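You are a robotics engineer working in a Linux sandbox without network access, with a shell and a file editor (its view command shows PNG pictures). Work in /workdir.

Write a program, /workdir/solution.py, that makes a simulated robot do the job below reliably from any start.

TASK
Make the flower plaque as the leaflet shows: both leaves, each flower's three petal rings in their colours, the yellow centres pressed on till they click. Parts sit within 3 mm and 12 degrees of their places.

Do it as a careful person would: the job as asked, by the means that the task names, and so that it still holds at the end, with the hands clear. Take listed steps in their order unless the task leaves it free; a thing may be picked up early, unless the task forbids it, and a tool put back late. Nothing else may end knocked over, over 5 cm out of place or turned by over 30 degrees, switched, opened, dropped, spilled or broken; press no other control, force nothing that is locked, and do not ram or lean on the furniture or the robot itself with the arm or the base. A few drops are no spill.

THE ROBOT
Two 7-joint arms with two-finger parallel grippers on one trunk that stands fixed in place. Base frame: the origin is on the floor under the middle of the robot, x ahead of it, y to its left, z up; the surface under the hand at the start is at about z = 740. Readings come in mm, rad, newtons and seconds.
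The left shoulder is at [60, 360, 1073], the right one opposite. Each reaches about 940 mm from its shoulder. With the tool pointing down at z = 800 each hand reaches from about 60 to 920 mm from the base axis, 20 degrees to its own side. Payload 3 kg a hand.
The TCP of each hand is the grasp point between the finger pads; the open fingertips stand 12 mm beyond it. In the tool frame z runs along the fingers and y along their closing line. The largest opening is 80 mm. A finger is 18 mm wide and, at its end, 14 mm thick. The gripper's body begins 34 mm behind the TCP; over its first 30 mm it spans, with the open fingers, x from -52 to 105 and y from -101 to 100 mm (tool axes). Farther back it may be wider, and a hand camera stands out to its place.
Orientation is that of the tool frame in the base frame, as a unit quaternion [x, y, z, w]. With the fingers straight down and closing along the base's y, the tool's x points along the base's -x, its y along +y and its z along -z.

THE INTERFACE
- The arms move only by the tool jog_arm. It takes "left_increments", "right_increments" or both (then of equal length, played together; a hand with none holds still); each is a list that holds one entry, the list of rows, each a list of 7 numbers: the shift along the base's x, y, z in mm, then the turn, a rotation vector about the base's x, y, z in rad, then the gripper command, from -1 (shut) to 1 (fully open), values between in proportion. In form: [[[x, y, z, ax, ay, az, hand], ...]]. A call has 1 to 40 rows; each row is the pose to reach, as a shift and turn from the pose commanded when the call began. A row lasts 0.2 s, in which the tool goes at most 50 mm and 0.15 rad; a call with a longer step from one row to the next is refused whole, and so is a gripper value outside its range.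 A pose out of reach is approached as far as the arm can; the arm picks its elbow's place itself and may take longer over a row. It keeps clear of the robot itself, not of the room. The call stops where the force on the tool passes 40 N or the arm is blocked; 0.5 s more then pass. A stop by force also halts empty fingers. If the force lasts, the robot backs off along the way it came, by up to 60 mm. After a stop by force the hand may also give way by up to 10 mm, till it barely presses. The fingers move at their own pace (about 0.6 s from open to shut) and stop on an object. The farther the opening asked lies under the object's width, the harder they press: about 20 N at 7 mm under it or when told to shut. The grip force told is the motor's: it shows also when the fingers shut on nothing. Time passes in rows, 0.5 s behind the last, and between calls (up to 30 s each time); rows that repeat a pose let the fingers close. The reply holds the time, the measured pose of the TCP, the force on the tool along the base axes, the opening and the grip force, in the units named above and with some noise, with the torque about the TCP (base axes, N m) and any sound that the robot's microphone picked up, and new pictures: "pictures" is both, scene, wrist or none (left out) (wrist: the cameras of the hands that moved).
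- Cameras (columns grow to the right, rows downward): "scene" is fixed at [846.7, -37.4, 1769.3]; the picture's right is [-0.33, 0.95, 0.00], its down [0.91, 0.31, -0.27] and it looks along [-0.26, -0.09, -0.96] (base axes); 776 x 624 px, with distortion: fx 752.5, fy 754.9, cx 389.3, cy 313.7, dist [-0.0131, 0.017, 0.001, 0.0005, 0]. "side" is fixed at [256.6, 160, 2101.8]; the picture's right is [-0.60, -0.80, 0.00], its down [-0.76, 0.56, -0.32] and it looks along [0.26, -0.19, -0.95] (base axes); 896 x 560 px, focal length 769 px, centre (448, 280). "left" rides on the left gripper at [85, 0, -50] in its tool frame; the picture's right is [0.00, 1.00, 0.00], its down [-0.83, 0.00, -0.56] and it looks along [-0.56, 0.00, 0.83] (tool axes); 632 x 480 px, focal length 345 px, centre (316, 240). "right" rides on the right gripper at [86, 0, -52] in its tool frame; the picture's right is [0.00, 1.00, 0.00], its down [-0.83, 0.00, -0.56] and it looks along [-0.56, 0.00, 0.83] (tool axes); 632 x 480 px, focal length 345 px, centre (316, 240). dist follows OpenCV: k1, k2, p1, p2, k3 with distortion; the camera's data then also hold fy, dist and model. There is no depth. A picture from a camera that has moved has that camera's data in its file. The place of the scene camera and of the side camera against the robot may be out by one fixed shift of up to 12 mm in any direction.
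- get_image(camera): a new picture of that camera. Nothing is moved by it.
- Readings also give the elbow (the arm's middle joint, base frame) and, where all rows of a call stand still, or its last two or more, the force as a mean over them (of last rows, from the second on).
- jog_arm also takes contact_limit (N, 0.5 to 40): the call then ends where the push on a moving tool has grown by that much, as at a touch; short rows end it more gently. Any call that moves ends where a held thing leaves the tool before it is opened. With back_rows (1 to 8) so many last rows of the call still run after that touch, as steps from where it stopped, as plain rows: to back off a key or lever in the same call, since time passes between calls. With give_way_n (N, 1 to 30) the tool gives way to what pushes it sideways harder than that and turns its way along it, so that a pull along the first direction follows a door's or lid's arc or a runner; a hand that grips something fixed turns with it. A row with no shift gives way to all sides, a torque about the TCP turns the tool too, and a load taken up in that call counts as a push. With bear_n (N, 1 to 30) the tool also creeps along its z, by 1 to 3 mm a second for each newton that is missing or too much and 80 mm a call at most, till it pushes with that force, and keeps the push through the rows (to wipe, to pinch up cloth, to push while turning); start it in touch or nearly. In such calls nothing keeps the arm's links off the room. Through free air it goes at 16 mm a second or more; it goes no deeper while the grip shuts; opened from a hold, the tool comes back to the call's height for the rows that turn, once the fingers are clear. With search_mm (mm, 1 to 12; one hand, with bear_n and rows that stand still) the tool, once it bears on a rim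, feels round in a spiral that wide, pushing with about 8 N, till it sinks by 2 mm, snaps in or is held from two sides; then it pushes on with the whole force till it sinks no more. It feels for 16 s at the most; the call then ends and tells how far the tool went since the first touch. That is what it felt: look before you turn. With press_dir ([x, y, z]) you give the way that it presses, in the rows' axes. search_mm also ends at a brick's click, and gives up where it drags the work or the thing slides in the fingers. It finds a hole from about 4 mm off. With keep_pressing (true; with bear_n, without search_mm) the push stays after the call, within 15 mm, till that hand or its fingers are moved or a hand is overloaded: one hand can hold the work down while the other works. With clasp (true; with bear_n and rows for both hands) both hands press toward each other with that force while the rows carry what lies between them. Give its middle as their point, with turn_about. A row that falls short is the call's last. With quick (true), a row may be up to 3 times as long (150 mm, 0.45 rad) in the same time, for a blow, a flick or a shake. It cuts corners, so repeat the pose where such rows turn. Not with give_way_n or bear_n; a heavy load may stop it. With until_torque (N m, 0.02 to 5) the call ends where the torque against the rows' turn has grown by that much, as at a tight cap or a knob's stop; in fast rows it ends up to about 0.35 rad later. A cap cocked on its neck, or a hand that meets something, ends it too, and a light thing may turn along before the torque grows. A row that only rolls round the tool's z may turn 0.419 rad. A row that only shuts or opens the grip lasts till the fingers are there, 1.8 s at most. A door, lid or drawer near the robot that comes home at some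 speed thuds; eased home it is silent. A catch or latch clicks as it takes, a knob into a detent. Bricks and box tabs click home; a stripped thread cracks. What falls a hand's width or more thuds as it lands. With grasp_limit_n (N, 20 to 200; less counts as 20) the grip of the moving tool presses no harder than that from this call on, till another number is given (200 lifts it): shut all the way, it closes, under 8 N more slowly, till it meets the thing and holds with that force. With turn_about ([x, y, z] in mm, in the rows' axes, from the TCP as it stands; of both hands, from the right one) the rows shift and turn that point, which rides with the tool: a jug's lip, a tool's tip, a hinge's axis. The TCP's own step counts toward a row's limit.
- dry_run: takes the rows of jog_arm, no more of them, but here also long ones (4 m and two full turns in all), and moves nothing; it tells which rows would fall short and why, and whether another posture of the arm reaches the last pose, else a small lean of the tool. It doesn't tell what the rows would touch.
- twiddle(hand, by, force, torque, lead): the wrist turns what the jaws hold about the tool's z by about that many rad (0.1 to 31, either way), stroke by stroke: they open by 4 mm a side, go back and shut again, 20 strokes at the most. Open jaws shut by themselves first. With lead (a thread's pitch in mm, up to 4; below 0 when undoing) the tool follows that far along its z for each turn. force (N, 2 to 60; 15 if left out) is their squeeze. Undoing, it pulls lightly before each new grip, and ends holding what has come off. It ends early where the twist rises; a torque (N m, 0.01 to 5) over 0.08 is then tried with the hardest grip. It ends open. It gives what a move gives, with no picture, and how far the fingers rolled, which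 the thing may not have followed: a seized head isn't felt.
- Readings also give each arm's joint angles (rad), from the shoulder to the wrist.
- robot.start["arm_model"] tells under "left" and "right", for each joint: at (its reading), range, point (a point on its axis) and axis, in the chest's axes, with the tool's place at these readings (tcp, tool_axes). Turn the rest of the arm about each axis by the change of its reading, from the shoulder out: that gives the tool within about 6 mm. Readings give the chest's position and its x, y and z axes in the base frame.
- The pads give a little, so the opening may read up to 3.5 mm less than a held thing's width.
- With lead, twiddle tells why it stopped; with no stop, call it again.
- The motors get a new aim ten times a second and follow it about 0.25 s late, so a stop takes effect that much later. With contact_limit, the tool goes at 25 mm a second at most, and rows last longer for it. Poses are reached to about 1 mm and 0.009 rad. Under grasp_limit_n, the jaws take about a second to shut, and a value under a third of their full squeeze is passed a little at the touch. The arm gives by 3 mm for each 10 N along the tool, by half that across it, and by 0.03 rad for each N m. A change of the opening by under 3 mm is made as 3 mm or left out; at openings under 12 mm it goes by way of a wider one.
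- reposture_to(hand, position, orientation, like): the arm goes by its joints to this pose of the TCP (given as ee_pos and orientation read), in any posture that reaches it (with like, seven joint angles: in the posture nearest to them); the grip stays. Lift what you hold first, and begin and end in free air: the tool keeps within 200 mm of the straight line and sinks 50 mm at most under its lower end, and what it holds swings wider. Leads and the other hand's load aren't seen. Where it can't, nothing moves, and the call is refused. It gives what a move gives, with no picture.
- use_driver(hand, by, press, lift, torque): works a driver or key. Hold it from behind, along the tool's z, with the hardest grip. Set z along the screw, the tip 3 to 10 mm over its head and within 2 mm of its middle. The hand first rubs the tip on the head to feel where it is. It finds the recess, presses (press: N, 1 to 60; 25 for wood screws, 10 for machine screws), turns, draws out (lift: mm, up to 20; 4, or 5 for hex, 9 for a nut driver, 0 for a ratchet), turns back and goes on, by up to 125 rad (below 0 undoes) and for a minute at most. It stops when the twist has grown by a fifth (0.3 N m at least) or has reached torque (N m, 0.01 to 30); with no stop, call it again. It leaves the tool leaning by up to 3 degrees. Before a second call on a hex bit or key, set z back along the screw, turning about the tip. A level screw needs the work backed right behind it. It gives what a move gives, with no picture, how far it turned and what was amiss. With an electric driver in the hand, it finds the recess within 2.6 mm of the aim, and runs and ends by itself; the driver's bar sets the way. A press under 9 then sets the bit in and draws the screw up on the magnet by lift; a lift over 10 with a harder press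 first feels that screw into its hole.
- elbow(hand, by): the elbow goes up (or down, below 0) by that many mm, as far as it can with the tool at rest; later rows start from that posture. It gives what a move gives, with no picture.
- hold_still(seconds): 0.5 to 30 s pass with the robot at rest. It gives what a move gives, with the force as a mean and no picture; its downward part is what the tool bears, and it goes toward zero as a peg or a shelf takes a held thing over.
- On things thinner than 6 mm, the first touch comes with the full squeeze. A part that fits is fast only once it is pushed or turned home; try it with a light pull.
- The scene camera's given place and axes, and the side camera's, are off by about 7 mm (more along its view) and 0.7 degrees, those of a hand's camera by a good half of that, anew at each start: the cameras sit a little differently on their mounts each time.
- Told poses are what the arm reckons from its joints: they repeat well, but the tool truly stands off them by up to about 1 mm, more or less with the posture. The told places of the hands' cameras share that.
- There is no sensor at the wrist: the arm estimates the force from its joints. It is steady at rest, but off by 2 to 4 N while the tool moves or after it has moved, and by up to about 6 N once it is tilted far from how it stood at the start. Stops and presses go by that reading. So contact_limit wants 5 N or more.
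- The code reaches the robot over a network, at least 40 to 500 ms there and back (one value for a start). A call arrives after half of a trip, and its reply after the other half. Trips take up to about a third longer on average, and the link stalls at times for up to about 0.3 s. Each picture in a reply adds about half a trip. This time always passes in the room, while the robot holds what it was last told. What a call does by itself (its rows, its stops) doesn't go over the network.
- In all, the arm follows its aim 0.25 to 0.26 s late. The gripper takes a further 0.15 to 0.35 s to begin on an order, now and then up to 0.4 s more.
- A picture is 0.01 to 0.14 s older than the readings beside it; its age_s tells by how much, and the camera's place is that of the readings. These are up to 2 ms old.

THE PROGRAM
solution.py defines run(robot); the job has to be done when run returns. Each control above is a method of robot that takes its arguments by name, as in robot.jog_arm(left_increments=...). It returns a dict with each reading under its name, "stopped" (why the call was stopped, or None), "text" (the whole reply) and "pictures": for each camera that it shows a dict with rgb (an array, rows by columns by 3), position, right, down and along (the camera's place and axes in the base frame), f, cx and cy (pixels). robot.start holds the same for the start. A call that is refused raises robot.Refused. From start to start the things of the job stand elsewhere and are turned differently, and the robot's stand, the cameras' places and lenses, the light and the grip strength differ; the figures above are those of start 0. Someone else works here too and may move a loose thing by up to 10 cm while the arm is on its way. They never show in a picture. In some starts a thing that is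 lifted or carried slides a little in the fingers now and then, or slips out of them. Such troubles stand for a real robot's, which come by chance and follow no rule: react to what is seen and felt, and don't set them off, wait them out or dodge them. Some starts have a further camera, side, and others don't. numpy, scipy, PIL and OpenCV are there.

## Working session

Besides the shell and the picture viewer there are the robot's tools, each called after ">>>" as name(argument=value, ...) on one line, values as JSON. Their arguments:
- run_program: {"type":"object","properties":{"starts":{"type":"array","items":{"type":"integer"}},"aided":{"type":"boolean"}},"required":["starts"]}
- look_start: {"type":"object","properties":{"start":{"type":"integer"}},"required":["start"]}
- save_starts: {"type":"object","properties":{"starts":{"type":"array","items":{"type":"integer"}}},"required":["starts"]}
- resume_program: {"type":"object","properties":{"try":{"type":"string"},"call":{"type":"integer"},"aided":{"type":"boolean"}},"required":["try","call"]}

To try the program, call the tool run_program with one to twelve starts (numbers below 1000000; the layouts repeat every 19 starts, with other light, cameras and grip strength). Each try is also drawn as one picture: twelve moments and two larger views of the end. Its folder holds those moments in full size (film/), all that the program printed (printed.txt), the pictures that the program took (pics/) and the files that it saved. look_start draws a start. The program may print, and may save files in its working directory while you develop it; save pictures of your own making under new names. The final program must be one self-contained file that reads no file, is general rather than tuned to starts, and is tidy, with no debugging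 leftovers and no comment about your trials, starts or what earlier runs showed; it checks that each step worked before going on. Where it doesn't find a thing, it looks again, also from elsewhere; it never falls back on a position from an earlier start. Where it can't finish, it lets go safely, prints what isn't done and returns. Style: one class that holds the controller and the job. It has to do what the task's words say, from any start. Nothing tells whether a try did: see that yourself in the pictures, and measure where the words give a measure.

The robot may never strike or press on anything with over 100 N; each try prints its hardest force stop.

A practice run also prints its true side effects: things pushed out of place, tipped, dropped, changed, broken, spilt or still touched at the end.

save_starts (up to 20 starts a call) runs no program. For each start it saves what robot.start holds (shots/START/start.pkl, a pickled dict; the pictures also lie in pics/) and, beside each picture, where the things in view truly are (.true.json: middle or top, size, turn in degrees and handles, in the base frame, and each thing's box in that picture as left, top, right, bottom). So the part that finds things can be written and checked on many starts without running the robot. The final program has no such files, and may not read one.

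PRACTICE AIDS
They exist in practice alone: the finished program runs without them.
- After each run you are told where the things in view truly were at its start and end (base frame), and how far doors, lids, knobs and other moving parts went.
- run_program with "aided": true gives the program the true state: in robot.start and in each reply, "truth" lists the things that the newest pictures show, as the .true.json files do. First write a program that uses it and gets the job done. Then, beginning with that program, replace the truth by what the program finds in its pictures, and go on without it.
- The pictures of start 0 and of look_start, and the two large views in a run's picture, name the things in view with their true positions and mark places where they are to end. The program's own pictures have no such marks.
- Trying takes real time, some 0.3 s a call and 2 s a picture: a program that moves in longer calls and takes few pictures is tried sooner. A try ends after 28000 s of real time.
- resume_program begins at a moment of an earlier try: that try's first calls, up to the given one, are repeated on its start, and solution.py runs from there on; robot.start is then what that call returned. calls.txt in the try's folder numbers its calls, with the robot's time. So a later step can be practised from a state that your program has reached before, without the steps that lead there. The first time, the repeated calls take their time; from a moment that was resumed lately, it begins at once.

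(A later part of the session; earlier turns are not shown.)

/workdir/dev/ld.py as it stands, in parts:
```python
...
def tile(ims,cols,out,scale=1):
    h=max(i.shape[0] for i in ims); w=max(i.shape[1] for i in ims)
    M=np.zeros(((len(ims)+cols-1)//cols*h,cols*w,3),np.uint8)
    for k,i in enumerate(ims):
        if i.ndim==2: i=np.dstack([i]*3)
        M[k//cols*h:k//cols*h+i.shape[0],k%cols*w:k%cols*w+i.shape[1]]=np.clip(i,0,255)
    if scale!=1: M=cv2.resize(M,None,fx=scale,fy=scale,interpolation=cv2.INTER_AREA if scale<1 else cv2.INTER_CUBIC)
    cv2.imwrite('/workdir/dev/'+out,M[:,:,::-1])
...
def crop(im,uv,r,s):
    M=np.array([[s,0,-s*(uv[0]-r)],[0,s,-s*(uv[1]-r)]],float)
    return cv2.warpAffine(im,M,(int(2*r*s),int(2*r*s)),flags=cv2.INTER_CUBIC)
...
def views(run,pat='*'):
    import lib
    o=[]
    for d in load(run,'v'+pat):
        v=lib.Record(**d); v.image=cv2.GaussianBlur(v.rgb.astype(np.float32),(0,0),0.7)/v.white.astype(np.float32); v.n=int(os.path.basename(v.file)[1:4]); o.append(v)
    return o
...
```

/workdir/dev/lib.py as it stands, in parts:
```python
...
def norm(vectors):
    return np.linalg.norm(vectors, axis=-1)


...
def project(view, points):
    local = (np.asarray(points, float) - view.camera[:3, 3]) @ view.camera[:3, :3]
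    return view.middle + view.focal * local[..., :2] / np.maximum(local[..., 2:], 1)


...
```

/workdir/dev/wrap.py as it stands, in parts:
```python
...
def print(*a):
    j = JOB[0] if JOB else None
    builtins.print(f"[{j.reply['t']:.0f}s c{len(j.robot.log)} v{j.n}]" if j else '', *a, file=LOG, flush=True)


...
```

```bash
cd /workdir/dev; cat src/p3.py
```

```text
# ------------------------------------------------------------------------------------- seeing the parts
def circle(radius, z, count, x=0):
    """Points and tangents of a level circle."""
    angles = np.arange(count) * 2 * np.pi / count
    outward = np.c_[np.cos(angles), np.sin(angles), 0 * angles]
    return radius * outward + (x, 0, z), np.cross(UP, outward)


def joined(*curves):
    return tuple(np.concatenate(lists) for lists in zip(*curves))


@lru_cache
def rim(kind):
    """Points and tangents along the upper edge of a leaf, or of a ring's six petals."""
    if kind == 'leaf':
        half = np.c_[np.arange(-32, 33, 2), LEAF_HALF_WIDTHS, np.full(33, HEIGHT['leaf'])]
        points, tangents = half[1:-1], unit(half[2:] - half[:-2])
        return joined((points, tangents), (points * (1, -1, 1), tangents * (-1, 1, 1)))
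    half = np.array(PETAL_RIMS[kind])
    curve = CubicSpline(np.linspace(0, 1, 13), np.vstack([half, half[-2::-1] * (1, -1, 1)]))
    steps = np.linspace(0.02, 0.98, 25)
    steps = steps[norm(curve(steps)[:, :2]) > HUB_RADIUS + 0.8]
    return joined(*[(curve(steps) @ turn('z', a).T, unit(curve(steps, 1)) @ turn('z', a).T) for a in range(0, 360, 60)])


def centre_outline(eye):
    """The edges that a flower centre shows: a cylinder with a hole below and a chamfer above."""
    radius, height, shoulder, top_radius = RADIUS['centre'], HEIGHT['centre'], 11.3, 5.5
    outward, tangents = circle(1, 0, 32)
    foot, waist, top = (outward * r + UP * z for r, z in ((radius, 0.7), (radius, shoulder), (top_radius, height)))
    wall_seen = ((eye - foot) * outward).sum(1) > 0
    chamfer_seen = ((eye - top) * (outward * (height - shoulder) + UP * (radius - top_radius))).sum(1) > 0
    curves = [(points[seen], tangents[seen]) for points, seen in (
        (foot, wall_seen | (eye[2] < 0)), (waist, wall_seen != chamfer_seen), (top, chamfer_seen | (eye[2] > height)))]
    if eye[2] < -0.3 * norm(eye):
        curves.append(circle(3, 0.7, 12))
    if norm(eye[:2]) > 0.25 * norm(eye):
        for side in -1, 1:
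            angle = np.arctan2(eye[1], eye[0]) + side * np.arccos(radius / norm(eye[:2]))
            line = np.outer(np.linspace(1, shoulder - 1, 8), UP) + radius * np.array([np.cos(angle), np.sin(angle), 0])
            curves.append((line, np.tile(UP, (8, 1))))
    return joined(*curves)


def outline(kind, eye):
    """Points and tangents of the edges that a part shows to an eye, all in the part's frame."""
    if kind == 'centre':
        return centre_outline(eye)
    if kind == 'leaf':
        return joined(rim(kind), *[circle(2.1, HEIGHT['leaf'], 8, x) for x in (-PIN_OFFSET, PIN_OFFSET)])
    face = HUB_HEIGHT * (eye[2] > 0)
    return joined(rim(kind), circle(HUB_RADIUS, face, 30), circle(HOLE_RADIUS, face, 12))


def in_sight(view, points):
    """Which points lie in the picture and not behind a finger."""
    pixels = project(view, points)
    seen = ((pixels > 3) & (pixels < np.array(view.image.shape[1::-1]) - 4)).all(-1)
    eye, ends = carry(inverse(view.tool), view.camera[:3, 3]), carry(inverse(view.tool), points)
    for side in -1, 1:
        box = np.array([[-11, side * (view.jaws / 2 - 0.3), -45], [11, side * (view.jaws / 2 + 26), 13.5]])
        first, second = ((corner - eye) / (ends - eye + 1e-9) for corner in box)
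        seen &= np.minimum(first, second).max(-1) > np.minimum(np.maximum(first, second).min(-1), 1)
    return seen


def find_edges(view, pixels, normals, reach):
    """For each pixel the offset along its normal to the likeliest edge within reach, and that edge's contrast."""
    offsets = np.arange(-round(reach) - 2, round(reach) + 2.1, 0.5)
    across = normals[:, ::-1] * (1, -1)
    line = pixels[:, None] + offsets[:, None] * normals[:, None]
    light = np.mean([sample(view.image, line + k * across[:, None]) ** 2 for k in (-1, 0, 1)], 0)
    level = np.sqrt(light.mean((1, 2)))[:, None] + 4
    slope, offsets = norm(light[:, 2:] - light[:, :-2]) / (4 * level ** 1.5), offsets[2:-2]
    before, middle, after = slope[:, :-2], slope[:, 1:-1], slope[:, 2:]
    merit = np.sqrt(middle) * ((middle >= before) & (middle >= after)) * np.exp(-0.5 * (offsets / reach) ** 2)
    best = np.arange(len(pixels)), merit.argmax(1)
    fraction = 0.25 * (before - after)[best] / np.minimum((before - 2 * middle + after)[best], -1e-4)
    return offsets[best[1]] + np.clip(fraction, -0.5, 0.5), middle[best] * (merit[best] > 0)


def edge_errors(kind, view, pose, reach):
    """How far (mm) the picture's edges lie off the outline, how that changes with the pose, and their clearness."""
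    points, tangents = outline(kind, carry(inverse(pose), view.camera[:3, 3]))
    points, tangents = carry(pose, points), tangents @ pose[:3, :3].T
    seen = in_sight(view, points)
    if seen.sum() < 8:
        return np.zeros(0), np.zeros((0, 6)), np.zeros(0), 0.0
    points, tangents = points[seen], tangents[seen]
    outward = unit(np.cross(tangents, points - view.camera[:3, 3]))
    pixels = project(view, points)
    normals = unit(project(view, points + 0.01 * tangents) - pixels)[:, ::-1] * (1, -1)
    scale = ((project(view, points + 0.01 * outward) - pixels) * normals).sum(1) * 100
    offsets, contrast = find_edges(view, pixels, normals, max(1.2, reach * np.median(np.abs(scale))))
    slopes = np.c_[outward, np.cross(points - pose[:3, 3], outward)]
    return offsets / scale, slopes, np.clip((contrast - 0.1) / 0.35, 0, 1), seen.mean()


def fit_part(kind, views, pose, firmness, expected=None, reaches=(2.5, 1.8, 1.2, 0.8, 0.6, 0.5)):
    """Draws a part's outline onto the edges in the views, held to the expected pose by the given stiffness.

    The match is the share of the visible outline that then lies on an edge.
    """
    expected = pose if expected is None else expected
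    for reach in reaches:
        errors, slopes, clearness = joined(*[edge_errors(kind, view, pose, reach)[:3] for view in views])
        step = np.zeros(6)
        for _ in range(3):
            weights = clearness / (1 + ((errors - slopes @ step) / (0.45 * reach)) ** 2) / 0.5 ** 2
            step = np.linalg.solve(slopes.T * weights @ slopes + firmness,
                                   slopes.T * weights @ errors + firmness @ difference(expected, pose))
        pose = nudged(pose, step)
    last = [edge_errors(kind, view, pose, 0.5) for view in views]
    errors, _, clearness = joined(*[each[:3] for each in last])
    match = (clearness * np.exp(-0.5 * (errors / 0.35) ** 2)).sum() / max(len(errors), 1)
    return Record(kind=kind, colour=None, pose=pose, match=match, shown=max(each[3] for each in last), views=views)


def tint(view, points):
    """Median log ratios of red and of blue to green at those of these points that are in sight."""
    colours = np.log(sample(view.image, project(view, points)[None])[0] + 4)
    seen = in_sight(view, points)
    return np.median((colours[:, ::2] - colours[:, 1:2])[seen if seen.any() else ...], 0)


def petal_colour(part):
    middles = np.array(PETAL_RIMS[part.kind])[2:5] * (1, 0.3, 1)
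    points = np.concatenate([middles * (1, side, 1) @ turn('z', a) for a in range(0, 360, 60) for side in (-1, 1)])
    red, blue = np.mean([tint(view, carry(part.pose, points)) for view in part.views], 0)
    if red + blue < 0.14:
        return 'cream'
    return 'purple' if blue > 0.65 * red else 'pink'


@lru_cache
def ring_templates(kind):
    """Orientations that a ring may lie in, and for each its outline about the middle of the hub's top."""
    leans = [(0, 0)] + [(lean, toward) for lean, count in ((15, 6), (28, 10), (41, 14))
                        for toward in np.arange(count) * 360 / count]
    axes = np.array([turn('z', toward) @ turn('y', lean) @ turn('z', yaw - toward)
                     for lean, toward in leans for yaw in range(0, 60, 5)])
    points, tangents = (each[::2] for each in joined(rim(kind), circle(HUB_RADIUS, HUB_HEIGHT, 24)))
    return axes, np.float32((points - UP * HUB_HEIGHT) @ axes.swapaxes(1, 2)), np.float32(tangents @ axes.swapaxes(1, 2))


def ring_at(view, hole):
    """The ring that best explains the edges round a dark spot, taken to be the hole in its hub."""
    sight = hole - view.camera[:3, 3]
    right = unit(np.cross(sight, view.camera[:3, 1]))
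    plane = np.array([right, unit(np.cross(sight, right))])
    patch = sample(view.image, project(view, hole + grid(*[np.arange(-36, 36.1, 0.5)] * 2)[..., :2] @ plane))
    dy, dx = np.gradient(np.sqrt(np.maximum(cv2.GaussianBlur(patch, (0, 0), 0.8), 0) + 4), axis=(0, 1))
    grain = np.dstack([(dx * dx - dy * dy).sum(2), 2 * (dx * dy).sum(2)]) / ((dx * dx + dy * dy).sum(2)[..., None] + 0.03)
    grain = cv2.GaussianBlur(grain.astype(np.float32), (0, 0), 1.2)
    guesses = []
    for kind in RINGS:
        axes, points, tangents = ring_templates(kind)
        nearer = 1 + points @ np.float32(sight / (sight @ sight))
        found = sample(grain, 72 + 2 * (points @ np.float32(plane.T)) / nearer[..., None])
        x, y = np.moveaxis(unit(tangents @ np.float32(plane.T)), -1, 0)
        scores = (found[..., 0] * (y * y - x * x) - found[..., 1] * 2 * x * y).mean(1)
        guesses += [(scores[k], kind, axes[k]) for k in np.argsort(-scores)[:3]]
    guesses.sort(key=lambda guess: -guess[0])
    fits = [fit_part(kind, [view], frame(hole - HUB_HEIGHT * axes[:, 2], axes), stiffness(10, 10, 2, 15, 15, 15))
            for score, kind, axes in guesses[:4] if score > max(0.22, 0.7 * guesses[0][0])]
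    return max(fits, key=lambda fit: fit.match, default=None)


def centre_at(view, middles):
    """The flower centre, standing or lying, that best fits a yellow patch whose middle is one of these."""
    stances = [np.eye(3), turn('y', 180)] + [turn('z', yaw) @ turn('y', 90) for yaw in range(0, 360, 30)]
    poses = [frame(middle - axes[:, 2] * HEIGHT['centre'] / 2, axes) for axes in stances for middle in middles]
    fits = [fit_part('centre', [view], pose, resting(1), reaches=(3, 2, 1.2, 0.8, 0.5)) for pose in poses]
    return max(fits, key=lambda fit: fit.match + 0.05 * (tilt(fit.pose) < 10))


def leaf_at(view, middles, direction):
    poses = [frame(middle, turn('z', direction + flip)) @ frame((3, 0, -HEIGHT['leaf']))
             for flip in (0, 180) for middle in middles]
    return max((fit_part('leaf', [view], pose, resting(3, 8)) for pose in poses), key=lambda fit: fit.match)


def resting(height_spread, tilt_spread=1):
    """The stiffness that keeps a part's height and tilt as they are, and lets it slide and turn."""
    return stiffness(20, 20, height_spread, tilt_spread, tilt_spread, 30)


def blobs(mask, least, most):
    count, labels, boxes, _ = cv2.connectedComponentsWithStats(mask.astype(np.uint8))
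    return [np.argwhere(labels == k) for k in range(1, count) if least <= boxes[k, 4] <= most]


def dark_spots(light, warmth):
    """The cells of each small dark spot in warm surroundings, the darkest first."""
    light = cv2.GaussianBlur(light, (0, 0), 0.6)
    around = [np.roll(light, step, (0, 1)) for step in np.round(circle(4.6, 0, 10)[0][:, :2]).astype(int)]
    depth = (np.sort(around, 0)[1] - light) * (cv2.blur(warmth, (9, 9)) > 0.15)
    spots = np.argwhere((depth > 0.2) & (depth == cv2.dilate(depth, np.ones((7, 7)))))
    for row, column in sorted(spots, key=lambda spot: -depth[tuple(spot)])[:50]:
        corner = np.maximum([row - 3, column - 3], 0)
        yield np.argwhere(depth[corner[0]:row + 4, corner[1]:column + 4] > 0.5 * depth[row, column]) + corner


def slant(view, pose):
    """The angle between a part's axis and the line of sight."""
    return np.degrees(np.arccos(unit(view.camera[:3, 3] - pose[:3, 3]) @ pose[:3, 2]))


def middle_of(part):
    return carry(part.pose, (0, 0, HEIGHT[part.kind] / 2))


def alike(part, other):
    return (part.kind, part.colour) == (other.kind, other.colour)


def trust(part):
    """How much a sighting counts: a good match from close by counts most."""
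    return part.match - min((norm(view.camera[:3, 3] - part.pose[:3, 3]) for view in part.views), default=400) / 1000


def convincing(part):
    if part.kind == 'centre':
        return part.shown > 0.9 and part.match > 0.4
    return part.shown > 0.8 and part.match > 0.55 and slant(part.views[0], part.pose) < 63


def find_parts(view, board, box, heights, known):
    """The parts that a view shows on these heights, in a box of the board's frame and outside the known point sets."""
    ground = carry(board, grid(*[np.arange(middle - half, middle + half) for middle, half in zip(*box)], BOARD_TOP + 6))
    top = np.maximum(sample(view.image, project(view, ground), cv2.BORDER_CONSTANT), 0) + 4
    red, green, blue = np.log(top).transpose(2, 0, 1)
    unknown = np.ones(view.image.shape[:2], np.uint8)
    for points in known:
        cv2.fillConvexPoly(unknown, cv2.convexHull(np.int32(np.clip(project(view, points), -3000, 3000))), 0)
    unknown = cv2.erode(sample(unknown, project(view, ground)), disc(5)) > 0
    parts = []

    def places(cells, above):
        """Where a patch may be, if it is so far above one of the surfaces that lie about there."""
        place = ground[cells[:, 0], cells[:, 1]].mean(0)
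        if slant(view, frame(place)) > 58 or not in_sight(view, place[None])[0]:
            return []
        levels = np.unique(np.round(height_at(heights, carry(inverse(board), place) + circle(13, 0, 8)[0]) / 4) * 4)
        return [on_level(view, project(view, place), board[2, 3] + level + above) for level in levels if level <= 20]

    for cells in dark_spots((red + green) / 2, (red - blue) * unknown):
        for hole in np.mean(holes, 0, keepdims=True) if (holes := places(cells, HUB_HEIGHT + 1)) else []:
            if all(norm(part.pose[:2, 3] - hole[:2]) > 0.8 * RADIUS[part.kind] for part in parts):
                ring = ring_at(view, hole)
                if ring and convincing(ring):
                    ring.colour = petal_colour(ring)
                    parts.append(ring)
    yellow = np.uint8(unknown & (green - blue > 0.85) & (red - green > -0.05) & (red - green < 0.6))
    for cells in blobs(cv2.morphologyEx(yellow, cv2.MORPH_OPEN, disc(7)), 80, 600):
        if middles := places(cells, RADIUS['centre']):
            parts.append(centre_at(view, middles))
    leafy = np.uint8(unknown & (green - red > 0.15) & (green - blue > 0.25))
    for cells in blobs(cv2.morphologyEx(leafy, cv2.MORPH_CLOSE, disc(5)), 600, 2000):
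        if middles := places(cells, HEIGHT['leaf'] + 4):
            x, y = np.linalg.eigh(np.cov(ground[cells[:, 0], cells[:, 1], :2].T))[1][:, 1]
            parts.append(leaf_at(view, middles, np.degrees(np.arctan2(y, x))))
    return list(filter(convincing, parts))
```

```bash
cd /workdir/dev; cat src/p4.py; cat wrap.py stress.py s1.py s2.py none.py ev.sh tl.sh show.py ld.py; ls /workdir /workdir/tries 2>/dev/null | head -80
```

```text
# --------------------------------------------------------------------------------------- reach and room
def azimuth(hand, place):
    """The direction from the hand's shoulder to a place."""
    return np.degrees(np.arctan2(place[..., 1] - 360 * SIDE[hand], place[..., 0] - 60))


def wrist_turn(hand, tools):
    """How far the wrist is turned from the middle of its range."""
    return wrap(heading(tools[..., :3, :3] @ FINGERS_DOWN) - azimuth(hand, tools[..., :3, 3]) + 45 * SIDE[hand])


def spare_reach(hand, tools):
    """How much farther the arm could stretch or turn at these poses; below zero where it is out of range."""
    axis = tools[..., :3, 2]
    arm = tools[..., :3, 3] - 207 * axis - (60, 360 * SIDE[hand], 1073)
    along = (arm * axis).sum(-1)
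    across = norm(arm - along[..., None] * axis) - 88
    stretch = np.hypot(along, across)
    forearm = np.arccos(np.clip((393 ** 2 + stretch ** 2 - 326 ** 2) / (2 * 393 * stretch), -1, 1))
    wrist_bend = np.degrees(np.arctan2(across, along) - forearm)
    return np.min([719 - stretch, stretch - 200, 3 * (wrist_bend + 15), 162 - np.abs(wrist_turn(hand, tools))], 0)


def glide(hand, start, end, pace):
    """Poses for the rows from start to end; the wrist turns the way that stays within its range."""
    yaws = [wrist_turn(hand, pose) + azimuth(hand, pose[:3, 3]) - 45 * SIDE[hand] for pose in (start, end)]
    leans = [rotvec(pose[:3, :3] @ tool_axes(yaw).T) for yaw, pose in zip(yaws, (start, end))]
    shift, twist, lean = end[:3, 3] - start[:3, 3], yaws[1] - yaws[0], leans[1] - leans[0]
    rows = int(max(norm(shift) / pace, (abs(np.radians(twist)) + norm(lean)) / 0.14)) + 1
    return [frame(start[:3, 3] + k * shift, spin(leans[0] + k * lean) @ tool_axes(yaws[0] + k * twist))
            for k in np.arange(1, rows + 1) / rows]


SCENE_CORNER = np.array([-520, -400])
STAND_OFF = frame((0, 0, -55))


@lru_cache
def bare_scene():
    """The heights of table, board, rails, plaque and easel, on a 1 mm grid of the board's frame."""
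    points = grid(np.arange(1040), np.arange(800))[..., :2] + SCENE_CORNER
    heights = np.full(points.shape[:2], TABLE_TOP, np.float32)
    heights[(np.abs(points - BOARD_MIDDLE) <= BOARD_HALF).all(-1)] = BOARD_TOP
    for rest, side in product(LEAF_RESTS, (-22, 22)):
        heights[(np.abs(points - rest - (side, 0)) <= (4, 21)).all(-1)] = RAIL_TOP
    beyond = np.abs(points) - PLAQUE_HALF
    heights[(beyond.max(-1) >= 0) & (beyond.max(-1) <= 8) & (beyond.min(-1) >= -20)] = RAIL_TOP - 2
    heights[(beyond.max(-1) <= 0) & (np.abs(points[..., 1]) - points[..., 0] <= 156)] = 0
    easel = np.minimum(TABLE_TOP + 1.73 * (points[..., 1] - EASEL_FOOT), 245)
    return np.where(np.abs(points[..., 0]) < 300, np.maximum(heights, easel), heights).astype(np.float32)


def height_at(heights, points):
    cells = np.clip(np.round(points[..., :2] - SCENE_CORNER).astype(int), 0, np.array(heights.shape[::-1]) - 1)
    return heights[cells[..., 1], cells[..., 0]]


def hull(kind):
    """Points that span a part."""
    if kind == 'centre':
        return np.concatenate([circle(RADIUS[kind], z, 12)[0] for z in (0, HEIGHT[kind])])
    return np.concatenate([rim(kind)[0][::2], rim(kind)[0][::4] * (1, 1, 0) if kind == 'leaf' else circle(HUB_RADIUS, 0, 12)[0]])


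def scene_with(things):
    """The heights of the scene with these point sets in it, each grown a little."""
    heights = bare_scene().copy()
    for points in things:
        cover = np.zeros(heights.shape, np.uint8)
        cv2.fillConvexPoly(cover, cv2.convexHull(np.int32(np.round(points[:, :2] - SCENE_CORNER))), 1)
        heights[cover > 0] = np.maximum(heights[cover > 0], points[:, 2].max())
    return cv2.dilate(heights, np.ones((3, 3)))


@lru_cache
def hand_points(jaws):
    """Points on the low surfaces of a hand with this opening; all but the fingertips stand a little proud."""
    fingers = [(x, y, FINGERTIP) for x in range(-9, 10, 3) for y in (-3, 0, 4, 8, 11, 14)]
    fingers += list(product((-9, 9), (-3, 5, 14), (9, 5, 0)))
    fingers += [(x, y, z) for x in (-11, 0, 11) for y, z in ((18, 2), (21, -10), (25, -22))]
    fingers = np.array(fingers) + (0, jaws / 2, 0)
    palm = [(x, y, z) for x, z in ((-16, -30), (16, -30), (-28, -56), (28, -56)) for y in range(-104, 105, 13)]
    block_and_camera = [(x, y, z) for x, z in ((-54, -34), (-40, -34), (92, -39), (110, -66)) for y in (-18, 0, 18)]
    wrist = list(product((-60, 60), (-60, 60), (-120, -220)))
    return np.concatenate([fingers, fingers * (1, -1, 1), palm, block_and_camera, wrist])


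def clearance(heights, tools, points):
    """For tool poses in the board's frame, how far these points of the tool stay above the scene."""
    points = points @ tools[..., :3, :3].swapaxes(-1, -2) + tools[..., None, :3, 3]
    return (points[..., 2] - height_at(heights, points)).min(-1)


def grip_poses(point, yaw, pitch, offset, depth, roll=0):
    """Tool poses that have this point between the pads: offset along their width, depth above their tips."""
    angles = np.stack(np.broadcast_arrays(yaw, pitch, roll), -1)
    poses = np.tile(np.eye(4), (len(angles), 1, 1))
    poses[:, :3, :3] = Rotation.from_euler('ZYX', angles, degrees=True).as_matrix() @ FINGERS_DOWN
    poses[:, :3, 3] = point - poses[:, :3, 0] * offset[:, None] - poses[:, :3, 2] * (FINGERTIP - depth)[:, None]
    return poses


def combinations(*choices):
    return np.array(list(product(*choices)), float).T


@lru_cache
def grips(kind, upright):
    """Ways to hold a ring or a centre: the tool's poses in the part's frame, and what speaks against each."""
    if kind in RINGS:
        yaw, pitch, offset, depth = combinations(range(0, 360, 10), range(-80, 81, 8), (-6, -3, 0, 3, 6), (2.5, 4, 6, 8))
        askew = np.abs(wrap(yaw, 60))
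        wanted = 4 + 5 * np.sin(np.radians(np.abs(pitch))) * (1 - askew / 30)
        faults = askew / 20 + np.abs(pitch) / 30 + np.abs(offset) / 3 + np.maximum(wanted - depth, 0.3 * (depth - wanted))
        return grip_poses((0, 0, HEIGHT[kind] - 0.6), yaw, pitch, offset, depth), faults
    if upright:
        yaw, pitch, offset, depth = combinations(range(0, 360, 15), range(-40, 41, 8), (-4, -2, 0, 2, 4), (1.2, 2.5))
        return grip_poses((0, 0, 9), yaw, pitch, offset, depth), np.abs(pitch) / 20 + np.abs(offset) / 4 + 2.5 - depth
    pitches = [side * pitch for side in (-1, 1) for pitch in range(46, 181, 4)]
    yaw, pitch, offset, depth = combinations(range(0, 360, 5), pitches, (-4, 0, 4), (2.5, 4))
    return grip_poses((0, 0, 6.5), yaw, pitch, offset, depth), np.abs(pitch) / 4 + np.abs(offset) / 4 + (4 - depth) / 2


def leaf_grips(pose, width, yaws, middle, offsets, fault):
    """Ways to hold a leaf by its edge, square to it or more upright, with the fingertips below it or not."""
    yaw, pitch_share, roll_share, offset, depth = combinations(yaws, (0, 1), (0, 0.5, 1), offsets, (1, -0.9))
    up = np.array([pose[2, :3] @ turn('z', each) for each in yaw])
    pitch = pitch_share * np.degrees(np.arctan2(up[:, 0], up[:, 2]))
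    roll = -roll_share * np.clip(np.degrees(np.arcsin(up[:, 1])), -20, 20)
    sunk = depth + width / 2 * np.abs(np.sin(np.radians(roll))) + np.abs(pitch) / 10 * (width < 30)
    poses = grip_poses((middle, 0, 0), yaw, pitch, offset * np.where(yaw < 180, 1, -1), sunk, roll)
    return width, poses, fault + np.abs([roll / 2, pitch / 5, offset / 3, wrap(yaw, 90) / 4]).sum(0) + 8 * (depth < 0)


def grips_from_above(part):
    """The ways to hold a part as it lies, in groups by the width that is gripped.

    Only to be moved, a leaf may also be taken near one end or lengthwise, and a centre on its side askew.
    """
    if part.kind == 'leaf':
        groups = [leaf_grips(part.pose, WIDTH['leaf'], (0, 180), -5, (0, -6, 5, -12, 9), 0),
                  leaf_grips(part.pose, 2 * RADIUS['leaf'], (90, 270), 0, (0, -3, 3, -5.5, 5.5), 12)]
        for x in -33, -30, -27, -23, 10, 15, 20, 24, 28, 31:
            width = 2 * np.interp(x - 9 * np.sign(x), np.arange(-32, 33, 2), LEAF_HALF_WIDTHS)
            groups.append(leaf_grips(part.pose, width, (0, 8, 172, 180, 188, 352), x, (0,), abs(x + 5) / 2.5))
        return groups
    ways, faults = grips(part.kind, tilt(part.pose) < 30)
    tools = part.pose @ ways
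    keep = tilt(tools) > 132
    if part.kind != 'centre' or not 30 < tilt(part.pose) < 150:
        return [(WIDTH[part.kind], ways[keep], faults[keep])] if keep.any() else []
    keep &= np.abs(tools[:, 2, 1]) < 0.045
    yaw, pitch, offset, depth = combinations(range(0, 360, 10), (-20, 0, 20), (-4, 0, 4), (2.5, 4))
    askew = inverse(part.pose) @ grip_poses(middle_of(part), yaw, pitch, offset, depth)
    faults = np.r_[faults[keep], 30 + np.abs(pitch) / 10 + np.abs(offset) / 4 - depth / 2]
    return [(WIDTH['centre'], np.r_[ways[keep], askew], faults)]


def slides(heights, part):
    """Level shifts that a part can make without climbing, each with whether the fingers fit round it afterwards."""
    middle = middle_of(part)
    body = np.concatenate([middle + (carry(part.pose, hull(part.kind)) - middle) * share for share in (1, 0.65, 0.3)])
    level = Record(kind=part.kind, pose=levelled(part.pose))
    width, ways, faults = grips_from_above(level)[0]
    tools = level.pose @ ways[np.argsort(faults, kind='stable')[:120]]
    walls, grown = cv2.erode(heights, disc(5)), cv2.dilate(heights, disc(7))
    for direction in circle(1, 0, 36)[0]:
        for shift in np.outer(np.arange(4, 130, 4), direction):
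            if (height_at(walls, body + shift) > body[:, 2] + 3).sum() > (height_at(walls, body) > body[:, 2] + 3).sum():
                break
            ground = height_at(heights, body + shift).max()
            borne = height_at(heights, circle(8, 0, 8)[0] + middle + shift).min() == ground
            landed = frame(shift + UP * (ground - part.pose[2, 3])) @ tools
            free = borne and clearance(grown, landed, hand_points(width + 10)).max() > 0.7
            if norm(shift) > 10 and free:
                yield shift, True
                break
            if 10 < norm(shift) < 34:
                yield shift, False


def leaflet_steps():
    """The parts in the leaflet's order, each with its pose on the plaque and the height of what it goes over."""
    steps = [Record(name=f'leaf {k + 1}', kind='leaf', colour=None, place=frame((x, y, 0), turn('z', yaw)),
                    peg=PIN_HEIGHT, period=360) for k, (x, y, yaw) in enumerate(LEAF_PLACES)]
    for (level, kind), k in product(enumerate(RINGS + ('centre',)), range(3)):
        colour = FLOWER_COLOURS[k][level] if kind in RINGS else None
        name = f'the {kind} {colour} ring' if colour else f'centre {k + 1}'
        place = frame((*POSTS[k], level * HUB_HEIGHT), turn('z', FLOWER_TURNS[k] + 30 * level))
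        steps.append(Record(name=name, kind=kind, colour=colour, place=place, peg=POST_HEIGHT - level * HUB_HEIGHT,
                            period=60 if colour else 20))
    return steps




# ======================= development wrapper =======================
import pickle, time, traceback, inspect, builtins
np.set_printoptions(precision=2, suppress=True, linewidth=200)
LOG = open('log.txt', 'w')
JOB = []


def print(*a):
    j = JOB[0] if JOB else None
    builtins.print(f"[{j.reply['t']:.0f}s c{len(j.robot.log)} v{j.n}]" if j else '', *a, file=LOG, flush=True)


class Spy:
    def __init__(s, robot):
        s.r = robot; s.start = robot.start; s.Refused = robot.Refused; s.log = []; s.now = robot.start.get('truth')

    def __getattr__(s, name):
        def call(**kw):
            r = getattr(s.r, name)(**kw)
            s.now = r.get('truth') or s.now
            s.log.append((name, {k: v for k, v in kw.items() if 'incr' not in k}, {k: v for k, v in r.items() if k not in ('pictures',)}))
            extra = [l for l in r['text'].split('\n') if l.startswith('heard') or 'short' in l]
            h = 'left' if 'left_increments' in kw else 'right'
            if name == 'elbow':
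                h = kw['hand']; b = s.log[-2][2]
                print('    elbow', h, np.round(b[h + '_joint angles'][2], 2), '->', np.round(r[h + '_joint angles'][2], 2), 'dt %.1f' % (r['t'] - b['t']), 'moved', np.array(r[h + '_ee_pos']) - b[h + '_ee_pos'], r['text'].split('\n')[0][:80])
            if r['stopped'] or extra: print('    !', (r['stopped'] or '').replace('stopped in ', '').replace('the force on the tool changed by as much as was asked', 'contact').split(';')[0][:90], extra, r.get(h + '_ee_pos'), r.get(h + '_ft_force'), r.get(h + '_opening'))
            return r
        return call


def desc(p):
    return f"{p.kind} {p.colour} {middle_of(p)} yaw {heading(p.pose):.1f} tilt {tilt(p.pose):.1f} m {p.match:.2f} nv {len(p.views)}" if p else 'None'


def hdesc(T, ref):
    return f"{difference(T, ref) * [1, 1, 1, 57.3, 57.3, 57.3]}"


class Dev(PlaqueMaker):
    n = 0; tag = ''

    def view(s, hand):
        v = PlaqueMaker.view(s, hand)
        pic = (s.reply.get('pictures') or {}).get(hand)
        who = [f.function for f in inspect.stack()[1:5] if f.function != 'look_from'][0]
        d = dict(vars(v)); d['image'] = None
        d.update(rgb=pic['rgb'] if pic else np.clip(v.image * s.white[hand], 0, 255).astype(np.uint8), white=s.white[hand].copy(), plaque=s.plaque, board=s.board, truth=s.robot.now, who=who, tag=s.tag, t=s.reply['t'], call=len(s.robot.log),
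                 held=dict(vars(s.held)) if s.held else None, done=[vars(x) for x in s.done])
        pickle.dump(d, open(f'v{s.n:03d}_{who}.pkl', 'wb')); v.n = s.n; s.n += 1
        return v

    def calibrate(s, hand, *a):
        PlaqueMaker.calibrate(s, hand, *a)
        print('calib', hand, s.mount[hand][:3, 3], s.white[hand], s.plaque[:3, 3], heading(s.plaque))

    def add(s, step):
        if not s.done:
            for p in s.loose: print('  survey', desc(p))
        s.tag = step.name; print('==', step.name)
        PlaqueMaker.add(s, step)

    def inspect(s, part):
        p = PlaqueMaker.inspect(s, part); print('  inspect', desc(p)); return p

    def plan_grasp(s, part, step):
        g = PlaqueMaker.plan_grasp(s, part, step)
        if g is None: print('  ! no grasp', carry(inverse(s.board), middle_of(part))); return None
        T = part.pose @ g.way
        print(f'  grasp {g.hand} cost {g.cost:.1f} direct {g.direct} room {g.room:.1f} jaws {g.jaws} lean {180 - tilt(T):.0f} rel {180 - tilt(g.way):.0f} wrist {wrist_turn(g.hand, T):.0f} spare {spare_reach(g.hand, T):.0f}')
        return g

    def drag(s, part):
        a = middle_of(part); PlaqueMaker.drag(s, part); print('  ! dragged by', middle_of(part) - a)

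    def pick(s, part, step):
        r = PlaqueMaker.pick(s, part, step); h = s.held.hand
        print('  picked', s.reply[h + '_opening'], s.reply[h + '_gripper_force']); return r

    def sits_well(s, step, part, *a):
        w = PlaqueMaker.sits_well(s, step, part, *a); off = inverse(s.plaque @ step.place) @ part.pose
        if norm(off[:3, 3]) < 8 or a: print(f'  {step.name} off its place {off[:3, 3]} {wrap(heading(off), step.period):.1f} tilt {tilt(off):.1f} m {part.match:.2f}', '' if w else '! BAD')
        return w

    def plan_set_down(s):
        T = PlaqueMaker.plan_set_down(s); P = T @ s.held.pose
        print(f'  set down at {P[:3, 3]} tilt {tilt(P):.0f} lean {180 - tilt(T):.0f}'); return T

    def measure_hold(s, view):
        before = s.held.pose
        try: PlaqueMaker.measure_hold(s, view)
        finally:
            if hasattr(s, 'note'):
                print('  hold', *[f'{hdesc(inverse(view.tool) @ f.pose, before)} m {f.match:.2f}' for f in s.note], s.reply['right_opening'])
                del s.note
        pl = fit_plaque(view, s.plaque)
        print('  plaque', None if pl is None else hdesc(pl, s.plaque))
        if s.robot.now:
            P = Record(kind=s.held.kind, pose=view.tool @ s.held.pose); m = middle_of(P)
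            t = min(s.robot.now, key=lambda t: norm(np.array(t['centre']) - m))
            print('  truth-est (tool axes)', (np.array(t['centre']) - m - UP * (760 - s.board[2, 3])) @ view.tool[:3, :3], t.get('tilt'))


def run(robot):
    j = Dev(Spy(robot)); JOB.append(j); t0 = time.time()
    try:
        globals().get('custom', Dev.make)(j)
    except Exception:
        print(traceback.format_exc()); builtins.print(traceback.format_exc())
    builtins.print('steps done', len(j.done), 'real', round(time.time() - t0), 'cpu', round(time.process_time()))
    pickle.dump(j.robot.log, open('calls.pkl', 'wb'))


class Stress(Dev):
    """Lets parts fall on purpose, part of the way along a carry."""
    rng = None; drops = None

    def travel(s, hand, goal, picture=False):
        if s.rng is None:
            s.rng = np.random.default_rng(int(abs(sum(s.robot.start['left_ee_pos']) + sum(s.robot.start['right_ee_pos'])) * 10) + SEED); s.drops = {}
        n = s.drops.get(s.tag, 0)
        if s.held and n < DROPS[s.held.kind][0] and s.rng.random() < DROPS[s.held.kind][1]:
            s.drops[s.tag] = n + 1; s.cut = s.rng.random()
            if s.held.kind == 'leaf' and n < ODD:
                u = 55 if s.tag == 'leaf 1' else -55
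                while True:
                    g = frame(carry(s.board, (u + s.rng.uniform(-12, 12), s.rng.uniform(85, 115), 25)), tool_axes(heading(s.board) + s.rng.choice([90, 270]) + s.rng.normal() * 12))
                    if spare_reach(hand, g) > 5: break
                goal = g; s.cut = 0.99
        Dev.travel(s, hand, goal, picture)

    cut = None

    def move(s, hand, *stops, pace=45, **kw):
        if s.cut is None or not s.held:
            return Dev.move(s, hand, *stops, pace=pace, **kw)
        cut, s.cut = s.cut, None
        stops = [s.aim[hand], *stops]
        poses = [p for a, b in zip(stops, stops[1:]) for p in glide(hand, a, b, pace)]
        k = int(cut * len(poses)); poses += [poses[-1]] * 4
        if k > 2: Dev.move(s, hand, *poses[:k - 2], pace=49, rest=0)
        s.jaws[hand] = s.reply[hand + '_opening'] + 5
        Dev.move(s, hand, *poses[max(0, k - 2):k + 2], pace=49, rest=1)
        s.jaws[hand] = s.held.width - SQUEEZE[s.held.kind]; Dev.move(s, hand, rest=3)
        print('  ! DROP', carry(inverse(s.board), s.tool(hand)[:3, 3]))
        return 'dropped on purpose'


Dev_ = Dev


def run(robot):
    j = Stress(Spy(robot)); JOB.append(j); t0 = time.time()
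    try:
        globals().get('custom', Stress.make)(j)
    except Exception:
        print(traceback.format_exc()); builtins.print(traceback.format_exc())
    builtins.print('steps done', len(j.done), 'real', round(time.time() - t0), 'cpu', round(time.process_time()))
    pickle.dump(j.robot.log, open('calls.pkl', 'wb'))
SEED = 2; ODD = 2
DROPS = {'leaf': (3, 1), 'large': (0, 0), 'medium': (0, 0), 'small': (0, 0), 'centre': (0, 0)}


def custom(j):
    j.steps = j.steps[:2] + j.steps[2:]
    j.find_plaque()
    j.calibrate('right', [(-20, 0), (-20, -25), (-80, -12), (70, -12), (160, 18), (160, -5)], 230, False)
    j.calibrate('left', [(0, -12), (0, -28), (50, -20), (-50, -20)], 280, True)
    for hand, pose in j.survey_poses():
        j.notice(j.look_from(hand, pose))
    for step in j.steps[:2]:
        j.add(step)
    j.park('right')
SEED = 3; ODD = 1
DROPS = {'leaf': (2, 0.7), 'large': (1, 0.7), 'medium': (1, 0.7), 'small': (1, 0.7), 'centre': (2, 0.8)}

#!/bin/sh
# notable events of the runs with this prefix
for f in /workdir/runs/$1*/log.txt; do d=$(dirname $f); echo "---- $(basename $d)"; grep -v -e elbow -e survey -e '  plaque' -e calib -e 'heard: snap' -e truth-est -e 'dropped on purpose' $d/log.txt | grep -e '!' -e ': ' -e 'set down' -e 'aim [^0]' -e 'aim 0 [^0]' -e 'made' -e 'Error' $3 | grep -v 'contact \[\]' | sed 's/ (right hand)//;s/  */ /g;s/; the commanded pose.*//' | cut -c1-130 | head -${2:-25}; done
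#!/bin/sh
# tl.sh RUN 'from pattern' n : compact log after a pattern
sed -n "/$2/,\$p" /workdir/runs/$1/log.txt | grep -v -e elbow -e survey -e '  plaque' -e truth-est -e 'dropped on purpose' -e 'inspect None' | sed 's/ (right hand)//;s/  */ /g;s/; the commanded pose.*//;s/inspect \([a-z]*\) [A-Za-z]*/\1/;s/direct //;s/^\[[0-9]*s //;s/\] \[.*\] [0-9.]*$/]/' | cut -c1-${4:-115} | head -$3
# show.py RUN cols scale n n n...
from ld import *; import sys, lib; from lib import *
run,cols,sc=sys.argv[1],int(sys.argv[2]),float(sys.argv[3]); ims=[]
for n in sys.argv[4:]:
    v=views(run,'%03d*'%int(n))[0]
    im=draw(v,[Record(kind=v.held['kind'],pose=v.tool@v.held['pose'])] if v.held else [])
    cv2.putText(im,f'{v.n} {v.who} {v.tag}',(4,22),0,0.8,(255,255,0),2); ims.append(im)
tile(ims,cols,'a.png',sc)
import pickle,glob,numpy as np,cv2
from scipy.spatial.transform import Rotation as Rot
np.set_printoptions(precision=3,suppress=True,linewidth=200)
def load(run,pat='*'):
    return [dict(pickle.load(open(f,'rb')),file=f) for f in sorted(glob.glob(f'/workdir/runs/{run}*/{pat}.pkl'))]
def tile(ims,cols,out,scale=1):
    h=max(i.shape[0] for i in ims); w=max(i.shape[1] for i in ims)
    M=np.zeros(((len(ims)+cols-1)//cols*h,cols*w,3),np.uint8)
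    for k,i in enumerate(ims):
        if i.ndim==2: i=np.dstack([i]*3)
        M[k//cols*h:k//cols*h+i.shape[0],k%cols*w:k%cols*w+i.shape[1]]=np.clip(i,0,255)
    if scale!=1: M=cv2.resize(M,None,fx=scale,fy=scale,interpolation=cv2.INTER_AREA if scale<1 else cv2.INTER_CUBIC)
    cv2.imwrite('/workdir/dev/'+out,M[:,:,::-1])
def proj(p,X):
    d=np.asarray(X,float)-p['position']; z=d@p['along']
    return np.stack([p['cx']+p['f']*(d@p['right'])/z,p['cy']+p['f']*(d@p['down'])/z],-1)
def crop(im,uv,r,s):
    M=np.array([[s,0,-s*(uv[0]-r)],[0,s,-s*(uv[1]-r)]],float)
    return cv2.warpAffine(im,M,(int(2*r*s),int(2*r*s)),flags=cv2.INTER_CUBIC)
import json,os
def shot(s):
    d=pickle.load(open(f'/workdir/shots/{s}/start.pkl','rb')); T={}
    for c in d['pictures']:
        for t in json.load(open(f'/workdir/shots/{s}/pics/000_{c}.true.json'))['things']:
            T[(t['name'],tuple(t['centre']))]=t
    return d,list(T.values())
SHOTS=sorted(int(s) for s in os.listdir('/workdir/shots'))
def views(run,pat='*'):
    import lib
    o=[]
    for d in load(run,'v'+pat):
        v=lib.Record(**d); v.image=cv2.GaussianBlur(v.rgb.astype(np.float32),(0,0),0.7)/v.white.astype(np.float32); v.n=int(os.path.basename(v.file)[1:4]); o.append(v)
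    return o
def draw(v,parts,im=None,s=1):
    import lib
    im=cv2.resize(v.rgb,None,fx=s,fy=s,interpolation=cv2.INTER_CUBIC) if im is None else im
    for p in parts:
        P=lib.carry(p.pose,lib.outline(p.kind,lib.carry(lib.inverse(p.pose),v.camera[:3,3]))[0])
        for u,ok in zip(lib.project(v,P),lib.in_sight(v,P)): cv2.circle(im,tuple(np.round((u+.5)*s-.5).astype(int)),int(s>2),(0,255,255) if ok else (255,0,0),-1)
    return im
def drawcrop(v,p,r=None,size=260):
    import lib
    c=lib.project(v,lib.carry(p.pose,[0,0,5])); r=r or (lib.RADIUS[p.kind]+7)*v.focal/lib.norm(p.pose[:3,3]-v.camera[:3,3]); s=size/2/r
    im=crop(v.rgb,c,r,s)
    P=lib.carry(p.pose,lib.outline(p.kind,lib.carry(lib.inverse(p.pose),v.camera[:3,3]))[0])
    for u,ok in zip(lib.project(v,P),lib.in_sight(v,P)): cv2.circle(im,tuple(np.round((u-c+r)*s).astype(int)),1,(0,255,255) if ok else (255,0,0),-1)
    return im
def tname(p): return {'leaf':'die-cut leaf','centre':'flower centre'}.get(p.kind) or f'{p.kind} {p.colour} petal ring'
def mid(p):
    import lib
    return lib.carry(p.pose,[0,0,{'large':5.5,'medium':5,'small':4,'centre':7.5,'leaf':1}[p.kind]])
def oldviews(run,pat):
    import lib
    from cal0 import pose as cpose
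    return [lib.Record(image=cv2.GaussianBlur(d['pictures']['right']['rgb'].astype('f'),(0,0),.7),rgb=d['pictures']['right']['rgb'],focal=345.3,middle=np.array([316,240.]),camera=cpose(d),jaws=d['readings']['right_opening'],hand='right',truth=d.get('truth'),tool=lib.frame(d['readings']['right_ee_pos'],Rot.from_quat(d['readings']['right_orientation']).as_matrix())) for d in load(run,pat)]
/workdir:
dev
pics
runs
shots
solution.py
start0
```

```bash
cd /workdir/dev; sed -n 343,375p src/p5.py; ls /workdir/runs | tail -30; grep -n "==" /workdir/runs/015_start11/log.txt; ./tl.sh 015_start11 'large cream' 40 160
```

```text
    def fit_to_place(self, step, width, ways, heights):
        """Which of these ways to hold a part let the right hand put it in its place."""
        if step.kind != 'leaf':
            return (tilt(ways) > 170) & (ways[:, 2, 3] > FINGERTIP + HEIGHT[step.kind] - (5.5 if step.colour else 8.5))
        seated = np.array([self.seated_tools(step, inverse(way))[0] for way in ways])
        roomy = (spare_reach('right', seated) > 2) & (self.room(heights, seated, width + 9) > -1.7)
        return roomy & (tilt(ways) > 174) & (width == WIDTH['leaf'])

    def pick(self, part, grasp):
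        hand, kind = grasp.hand, part.kind
        self.failed_grasps.append(part.pose @ grasp.way)
        self.jaws[hand] = grasp.jaws
        view = self.look_from(hand, part.pose @ grasp.way @ STAND_OFF)
        if norm(difference(view.tool, part.pose @ grasp.way @ STAND_OFF) * (1, 1, 1, 80, 80, 80)) > 5:
            raise RuntimeError('the arm falls short of it')
        firmness = stiffness(2, 2, 0.05, 0.1, 0.1, 3) if len(part.views) == 1 else stiffness(*[0.15] * 3, *[0.5] * 3)
        now = fit_part(kind, [view], part.pose, firmness, reaches=(1.8, 1.2, 0.8, 0.5))
        if now.match < 0.4 or norm(middle_of(now) - middle_of(part)) > 2.5:
            raise RuntimeError('it is no longer where it was')
        tool = now.pose @ grasp.way
        feel_for_ground = kind == 'leaf' and grasp.room < 1.5
        self.move(hand, tool @ frame((0, 0, -26)), pace=25, rest=0)
        self.move(hand, shifted(tool, -6 * UP * feel_for_ground), pace=3, contact_limit=6)
        if norm(self.tool(hand)[:3, 3] - tool[:3, 3]) > 2 + 2 * feel_for_ground:
            raise RuntimeError('the fingers do not get down to it')
        self.set_jaws(hand, grasp.width - SQUEEZE[kind])
        in_hand = inverse(self.tool(hand)) @ now.pose
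        in_hand[1, 3] -= carry(in_hand, (0, 0, HEIGHT[kind] / 2))[1]
        self.forget(part)
        self.held = Record(hand=hand, kind=kind, colour=part.colour, pose=in_hand, width=grasp.width)
        self.check_hold()
        self.move(hand, shifted(self.aim[hand], 25 * UP), pace=10, rest=0)
        self.check_hold()
010_start16
010_start5
010_start9
011_start14
011_start15
011_start16
011_start17
011_start2
011_start4
011_start5
011_start6
012_start0
012_start14
012_start16
013_start0
013_start1
013_start14
013_start16
013_start3
013_start4
014_start0
014_start4
014_start7
014_start8
015_start1
015_start11
015_start12
015_start13
015_start18
015_start7
20:[108s c27 v20] == leaf 1
29:[147s c41 v24] == leaf 2
38:[178s c54 v28] == the large pink ring
54:[253s c83 v38] == the large cream ring
c27 v20] == leaf 1
c28 v21] leaf [ 768.01 -235.22 756.94] yaw -94.2 tilt 0.0 m 0.90 nv 1
c28 v21] grasp right cost 2.0 True room 6.8 jaws 44 lean 0 rel 0 wrist -150 spare 12
c34 v22] picked 27.2 13.0
c36 v23] hold [-0.16 0.07 -0.23 -0.14 -0.17 0.03] m 0.82 [ 1.73 0.07 -0.82 -0.21 -1.18 0.09] m 0.84 27.2
c38 v23] left 1.6 gap 1.8 aim 0 0
c41 v24] leaf 1 off its place [-0.39 0.28 -0.01] 0.4 tilt 0.6 m 0.86 
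c41 v24] == leaf 2
c42 v25] leaf [ 768.12 -124.87 756.94] yaw -87.1 tilt 0.0 m 0.96 nv 1
c42 v25] grasp right cost 0.1 True room 7.0 jaws 44 lean 0 rel 0 wrist 29 spare 52
c47 v26] picked 27.2 12.1
c49 v27] hold [-0.45 0.18 -0.39 0.15 -0.7 0.39] m 0.90 [-0.19 0.14 -0.83 0.6 -0.18 -0.02] m 0.93 27.2
c51 v27] left 1.8 gap 2.0 aim 0 0
c54 v28] leaf 2 off its place [ 0.52 0.15 -0.26] 0.3 tilt 0.9 m 0.82 
c54 v28] == the large pink ring
c57 v30] large [ 541.09 -287.12 753.44] yaw 43.6 tilt 0.2 m 0.95 nv 2
c57 v30] grasp right cost 0.0 True room 6.3 jaws 68 lean 0 rel 0 wrist -10 spare 130
c62 v31] picked 50.9 29.6
c65 v31] ! DROP [-65.91 -13.92 49.96]
c72 v35] large [ 618.79 -159.99 765.44] yaw 17.4 tilt 0.0 m 0.97 nv 1
c72 v35] grasp right cost 0.2 True room 6.4 jaws 68 lean 0 rel 0 wrist 13 spare 149
c77 v36] picked 50.9 28.6
c78 v37] hold [ 0.21 0.19 0.01 -0.44 -0.17 0.03] m 0.89 [ 0.64 0.18 -0.28 -0.47 0.02 0.01] m 0.90 50.9
c80 v37] left 1.1 gap 0.8 aim 0 0
c83 v38] the large pink ring off its place [ 0.06 0.33 -0.38] 0.1 tilt 0.0 m 0.94 
c83 v38] == the large cream ring
c85 v40] large [708.89 135.89 753.56] yaw 8.2 tilt 0.2 m 0.92 nv 2
c85 v40] grasp right cost 2.3 True room 5.3 jaws 68 lean 8 rel 8 wrist -74 spare 6
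c90 v41] picked 50.9 28.4
c93 v41] ! DROP [-230.14 36.25 50.06]
c99 v44] large [706.17 105.01 753.44] yaw 5.5 tilt 0.0 m 0.97 nv 1
c99 v44] grasp right cost 1.1 True room 6.4 jaws 68 lean 0 rel 0 wrist 45 spare 4
c104 v45] picked 50.9 34.9
c105 v45] ! row 7: the held thing left the tool []
c105 v45] the large cream ring: the right arm was stopped on its way: stopped in row 7: the held thing left the tool
c146 v76] Stopped: it is nowhere to be seen. Not done: the large cream ring, the large purple ring, the medium cream ring, the medium purple ring, the medium pi
```

```bash
cd /workdir/dev; cat > q.py <<'E'
from ld import *; import lib; from lib import *
P=np.array([670,18,754.])
ims=[]
for v in views('015_start11'):
    if v.n>=46:
        uv=project(v,P); d=norm(P-v.camera[:3,3])
        if 20<uv[0]<612 and 20<uv[1]<460 and d<400:
            im=crop(v.rgb,uv,50*345/d,300/(100*345/d)); cv2.putText(im,f'{v.n} {d:.0f}',(4,22),0,0.7,(255,255,0),2); ims.append(im)
tile(ims[:8],4,'a.png')
for t in v.truth: print(t)
E
python3 q.py | head -20
```

```text
{'name': 'die-cut leaf', 'centre': [632.0, -196.0, 761.0], 'size': [64.0, 28.0, 2.0], 'yaw': 96.0, 'tilt': 0, 'foot_top_z': [760.0, 762.0]}
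{'name': 'die-cut leaf', 'centre': [693.0, -126.0, 761.0], 'size': [64.0, 28.0, 2.0], 'yaw': 75.0, 'tilt': 0, 'foot_top_z': [760.0, 762.0]}
{'name': 'large pink petal ring', 'centre': [649.0, -114.0, 766.0], 'size': [56.0, 52.0, 11.0], 'yaw': -30.0, 'tilt': 0, 'foot_top_z': [760.0, 771.0]}
{'name': 'large cream petal ring', 'centre': [670.0, 18.0, 754.0], 'size': [56.0, 52.0, 11.0], 'yaw': 61.0, 'tilt': 180, 'foot_top_z': [748.0, 759.0]}
{'name': 'large purple petal ring', 'centre': [775.0, 16.0, 754.0], 'size': [56.0, 52.0, 11.0], 'yaw': -29.0, 'tilt': 0, 'foot_top_z': [748.0, 759.0]}
{'name': 'medium cream petal ring', 'centre': [569.0, 131.0, 753.0], 'size': [44.0, 41.0, 10.0], 'yaw': -42.0, 'tilt': 0, 'foot_top_z': [748.0, 758.0]}
{'name': 'medium purple petal ring', 'centre': [823.0, -464.0, 749.0], 'size': [44.0, 41.0, 10.0], 'yaw': -170.0, 'tilt': 33, 'foot_top_z': [731.0, 767.0]}
{'name': 'medium pink petal ring', 'centre': [546.0, -368.0, 753.0], 'size': [44.0, 41.0, 10.0], 'yaw': -133.0, 'tilt': 0, 'foot_top_z': [748.0, 758.0]}
{'name': 'small purple petal ring', 'centre': [760.0, -365.0, 752.0], 'size': [33.0, 31.0, 8.0], 'yaw': -72.0, 'tilt': 0, 'foot_top_z': [748.0, 756.0]}
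{'name': 'small pink petal ring', 'centre': [558.0, -142.0, 752.0], 'size': [33.0, 31.0, 8.0], 'yaw': 172.0, 'tilt': 0, 'foot_top_z': [748.0, 756.0]}
{'name': 'small cream petal ring', 'centre': [631.0, -372.0, 752.0], 'size': [33.0, 31.0, 8.0], 'yaw': 95.0, 'tilt': 0, 'foot_top_z': [748.0, 756.0]}
{'name': 'flower centre', 'centre': [584.0, 72.0, 755.0], 'size': [14.0, 14.0, 15.0], 'yaw': 141.0, 'tilt': 0, 'foot_top_z': [748.0, 763.0]}
{'name': 'flower centre', 'centre': [523.0, -198.0, 747.0], 'size': [14.0, 14.0, 15.0], 'yaw': -136.0, 'tilt': 0, 'foot_top_z': [740.0, 755.0]}
{'name': 'flower centre', 'centre': [744.0, -431.0, 755.0], 'size': [14.0, 14.0, 15.0], 'yaw': 79.0, 'tilt': 0, 'foot_top_z': [748.0, 763.0]}
{'name': 'flower plaque leaflet', 'centre': [962.0, -87.0, 873.0], 'size': [420.0, 193.0, 265.0], 'yaw': -89.0, 'tilt': 0, 'foot_top_z': [740.0, 1005.0]}
{'name': 'flower project board', 'centre': [675.0, -180.0, 748.0], 'size': [640.0, 280.0, 16.0], 'yaw': -90.0, 'tilt': 0, 'foot_top_z': [740.0, 756.0]}
```

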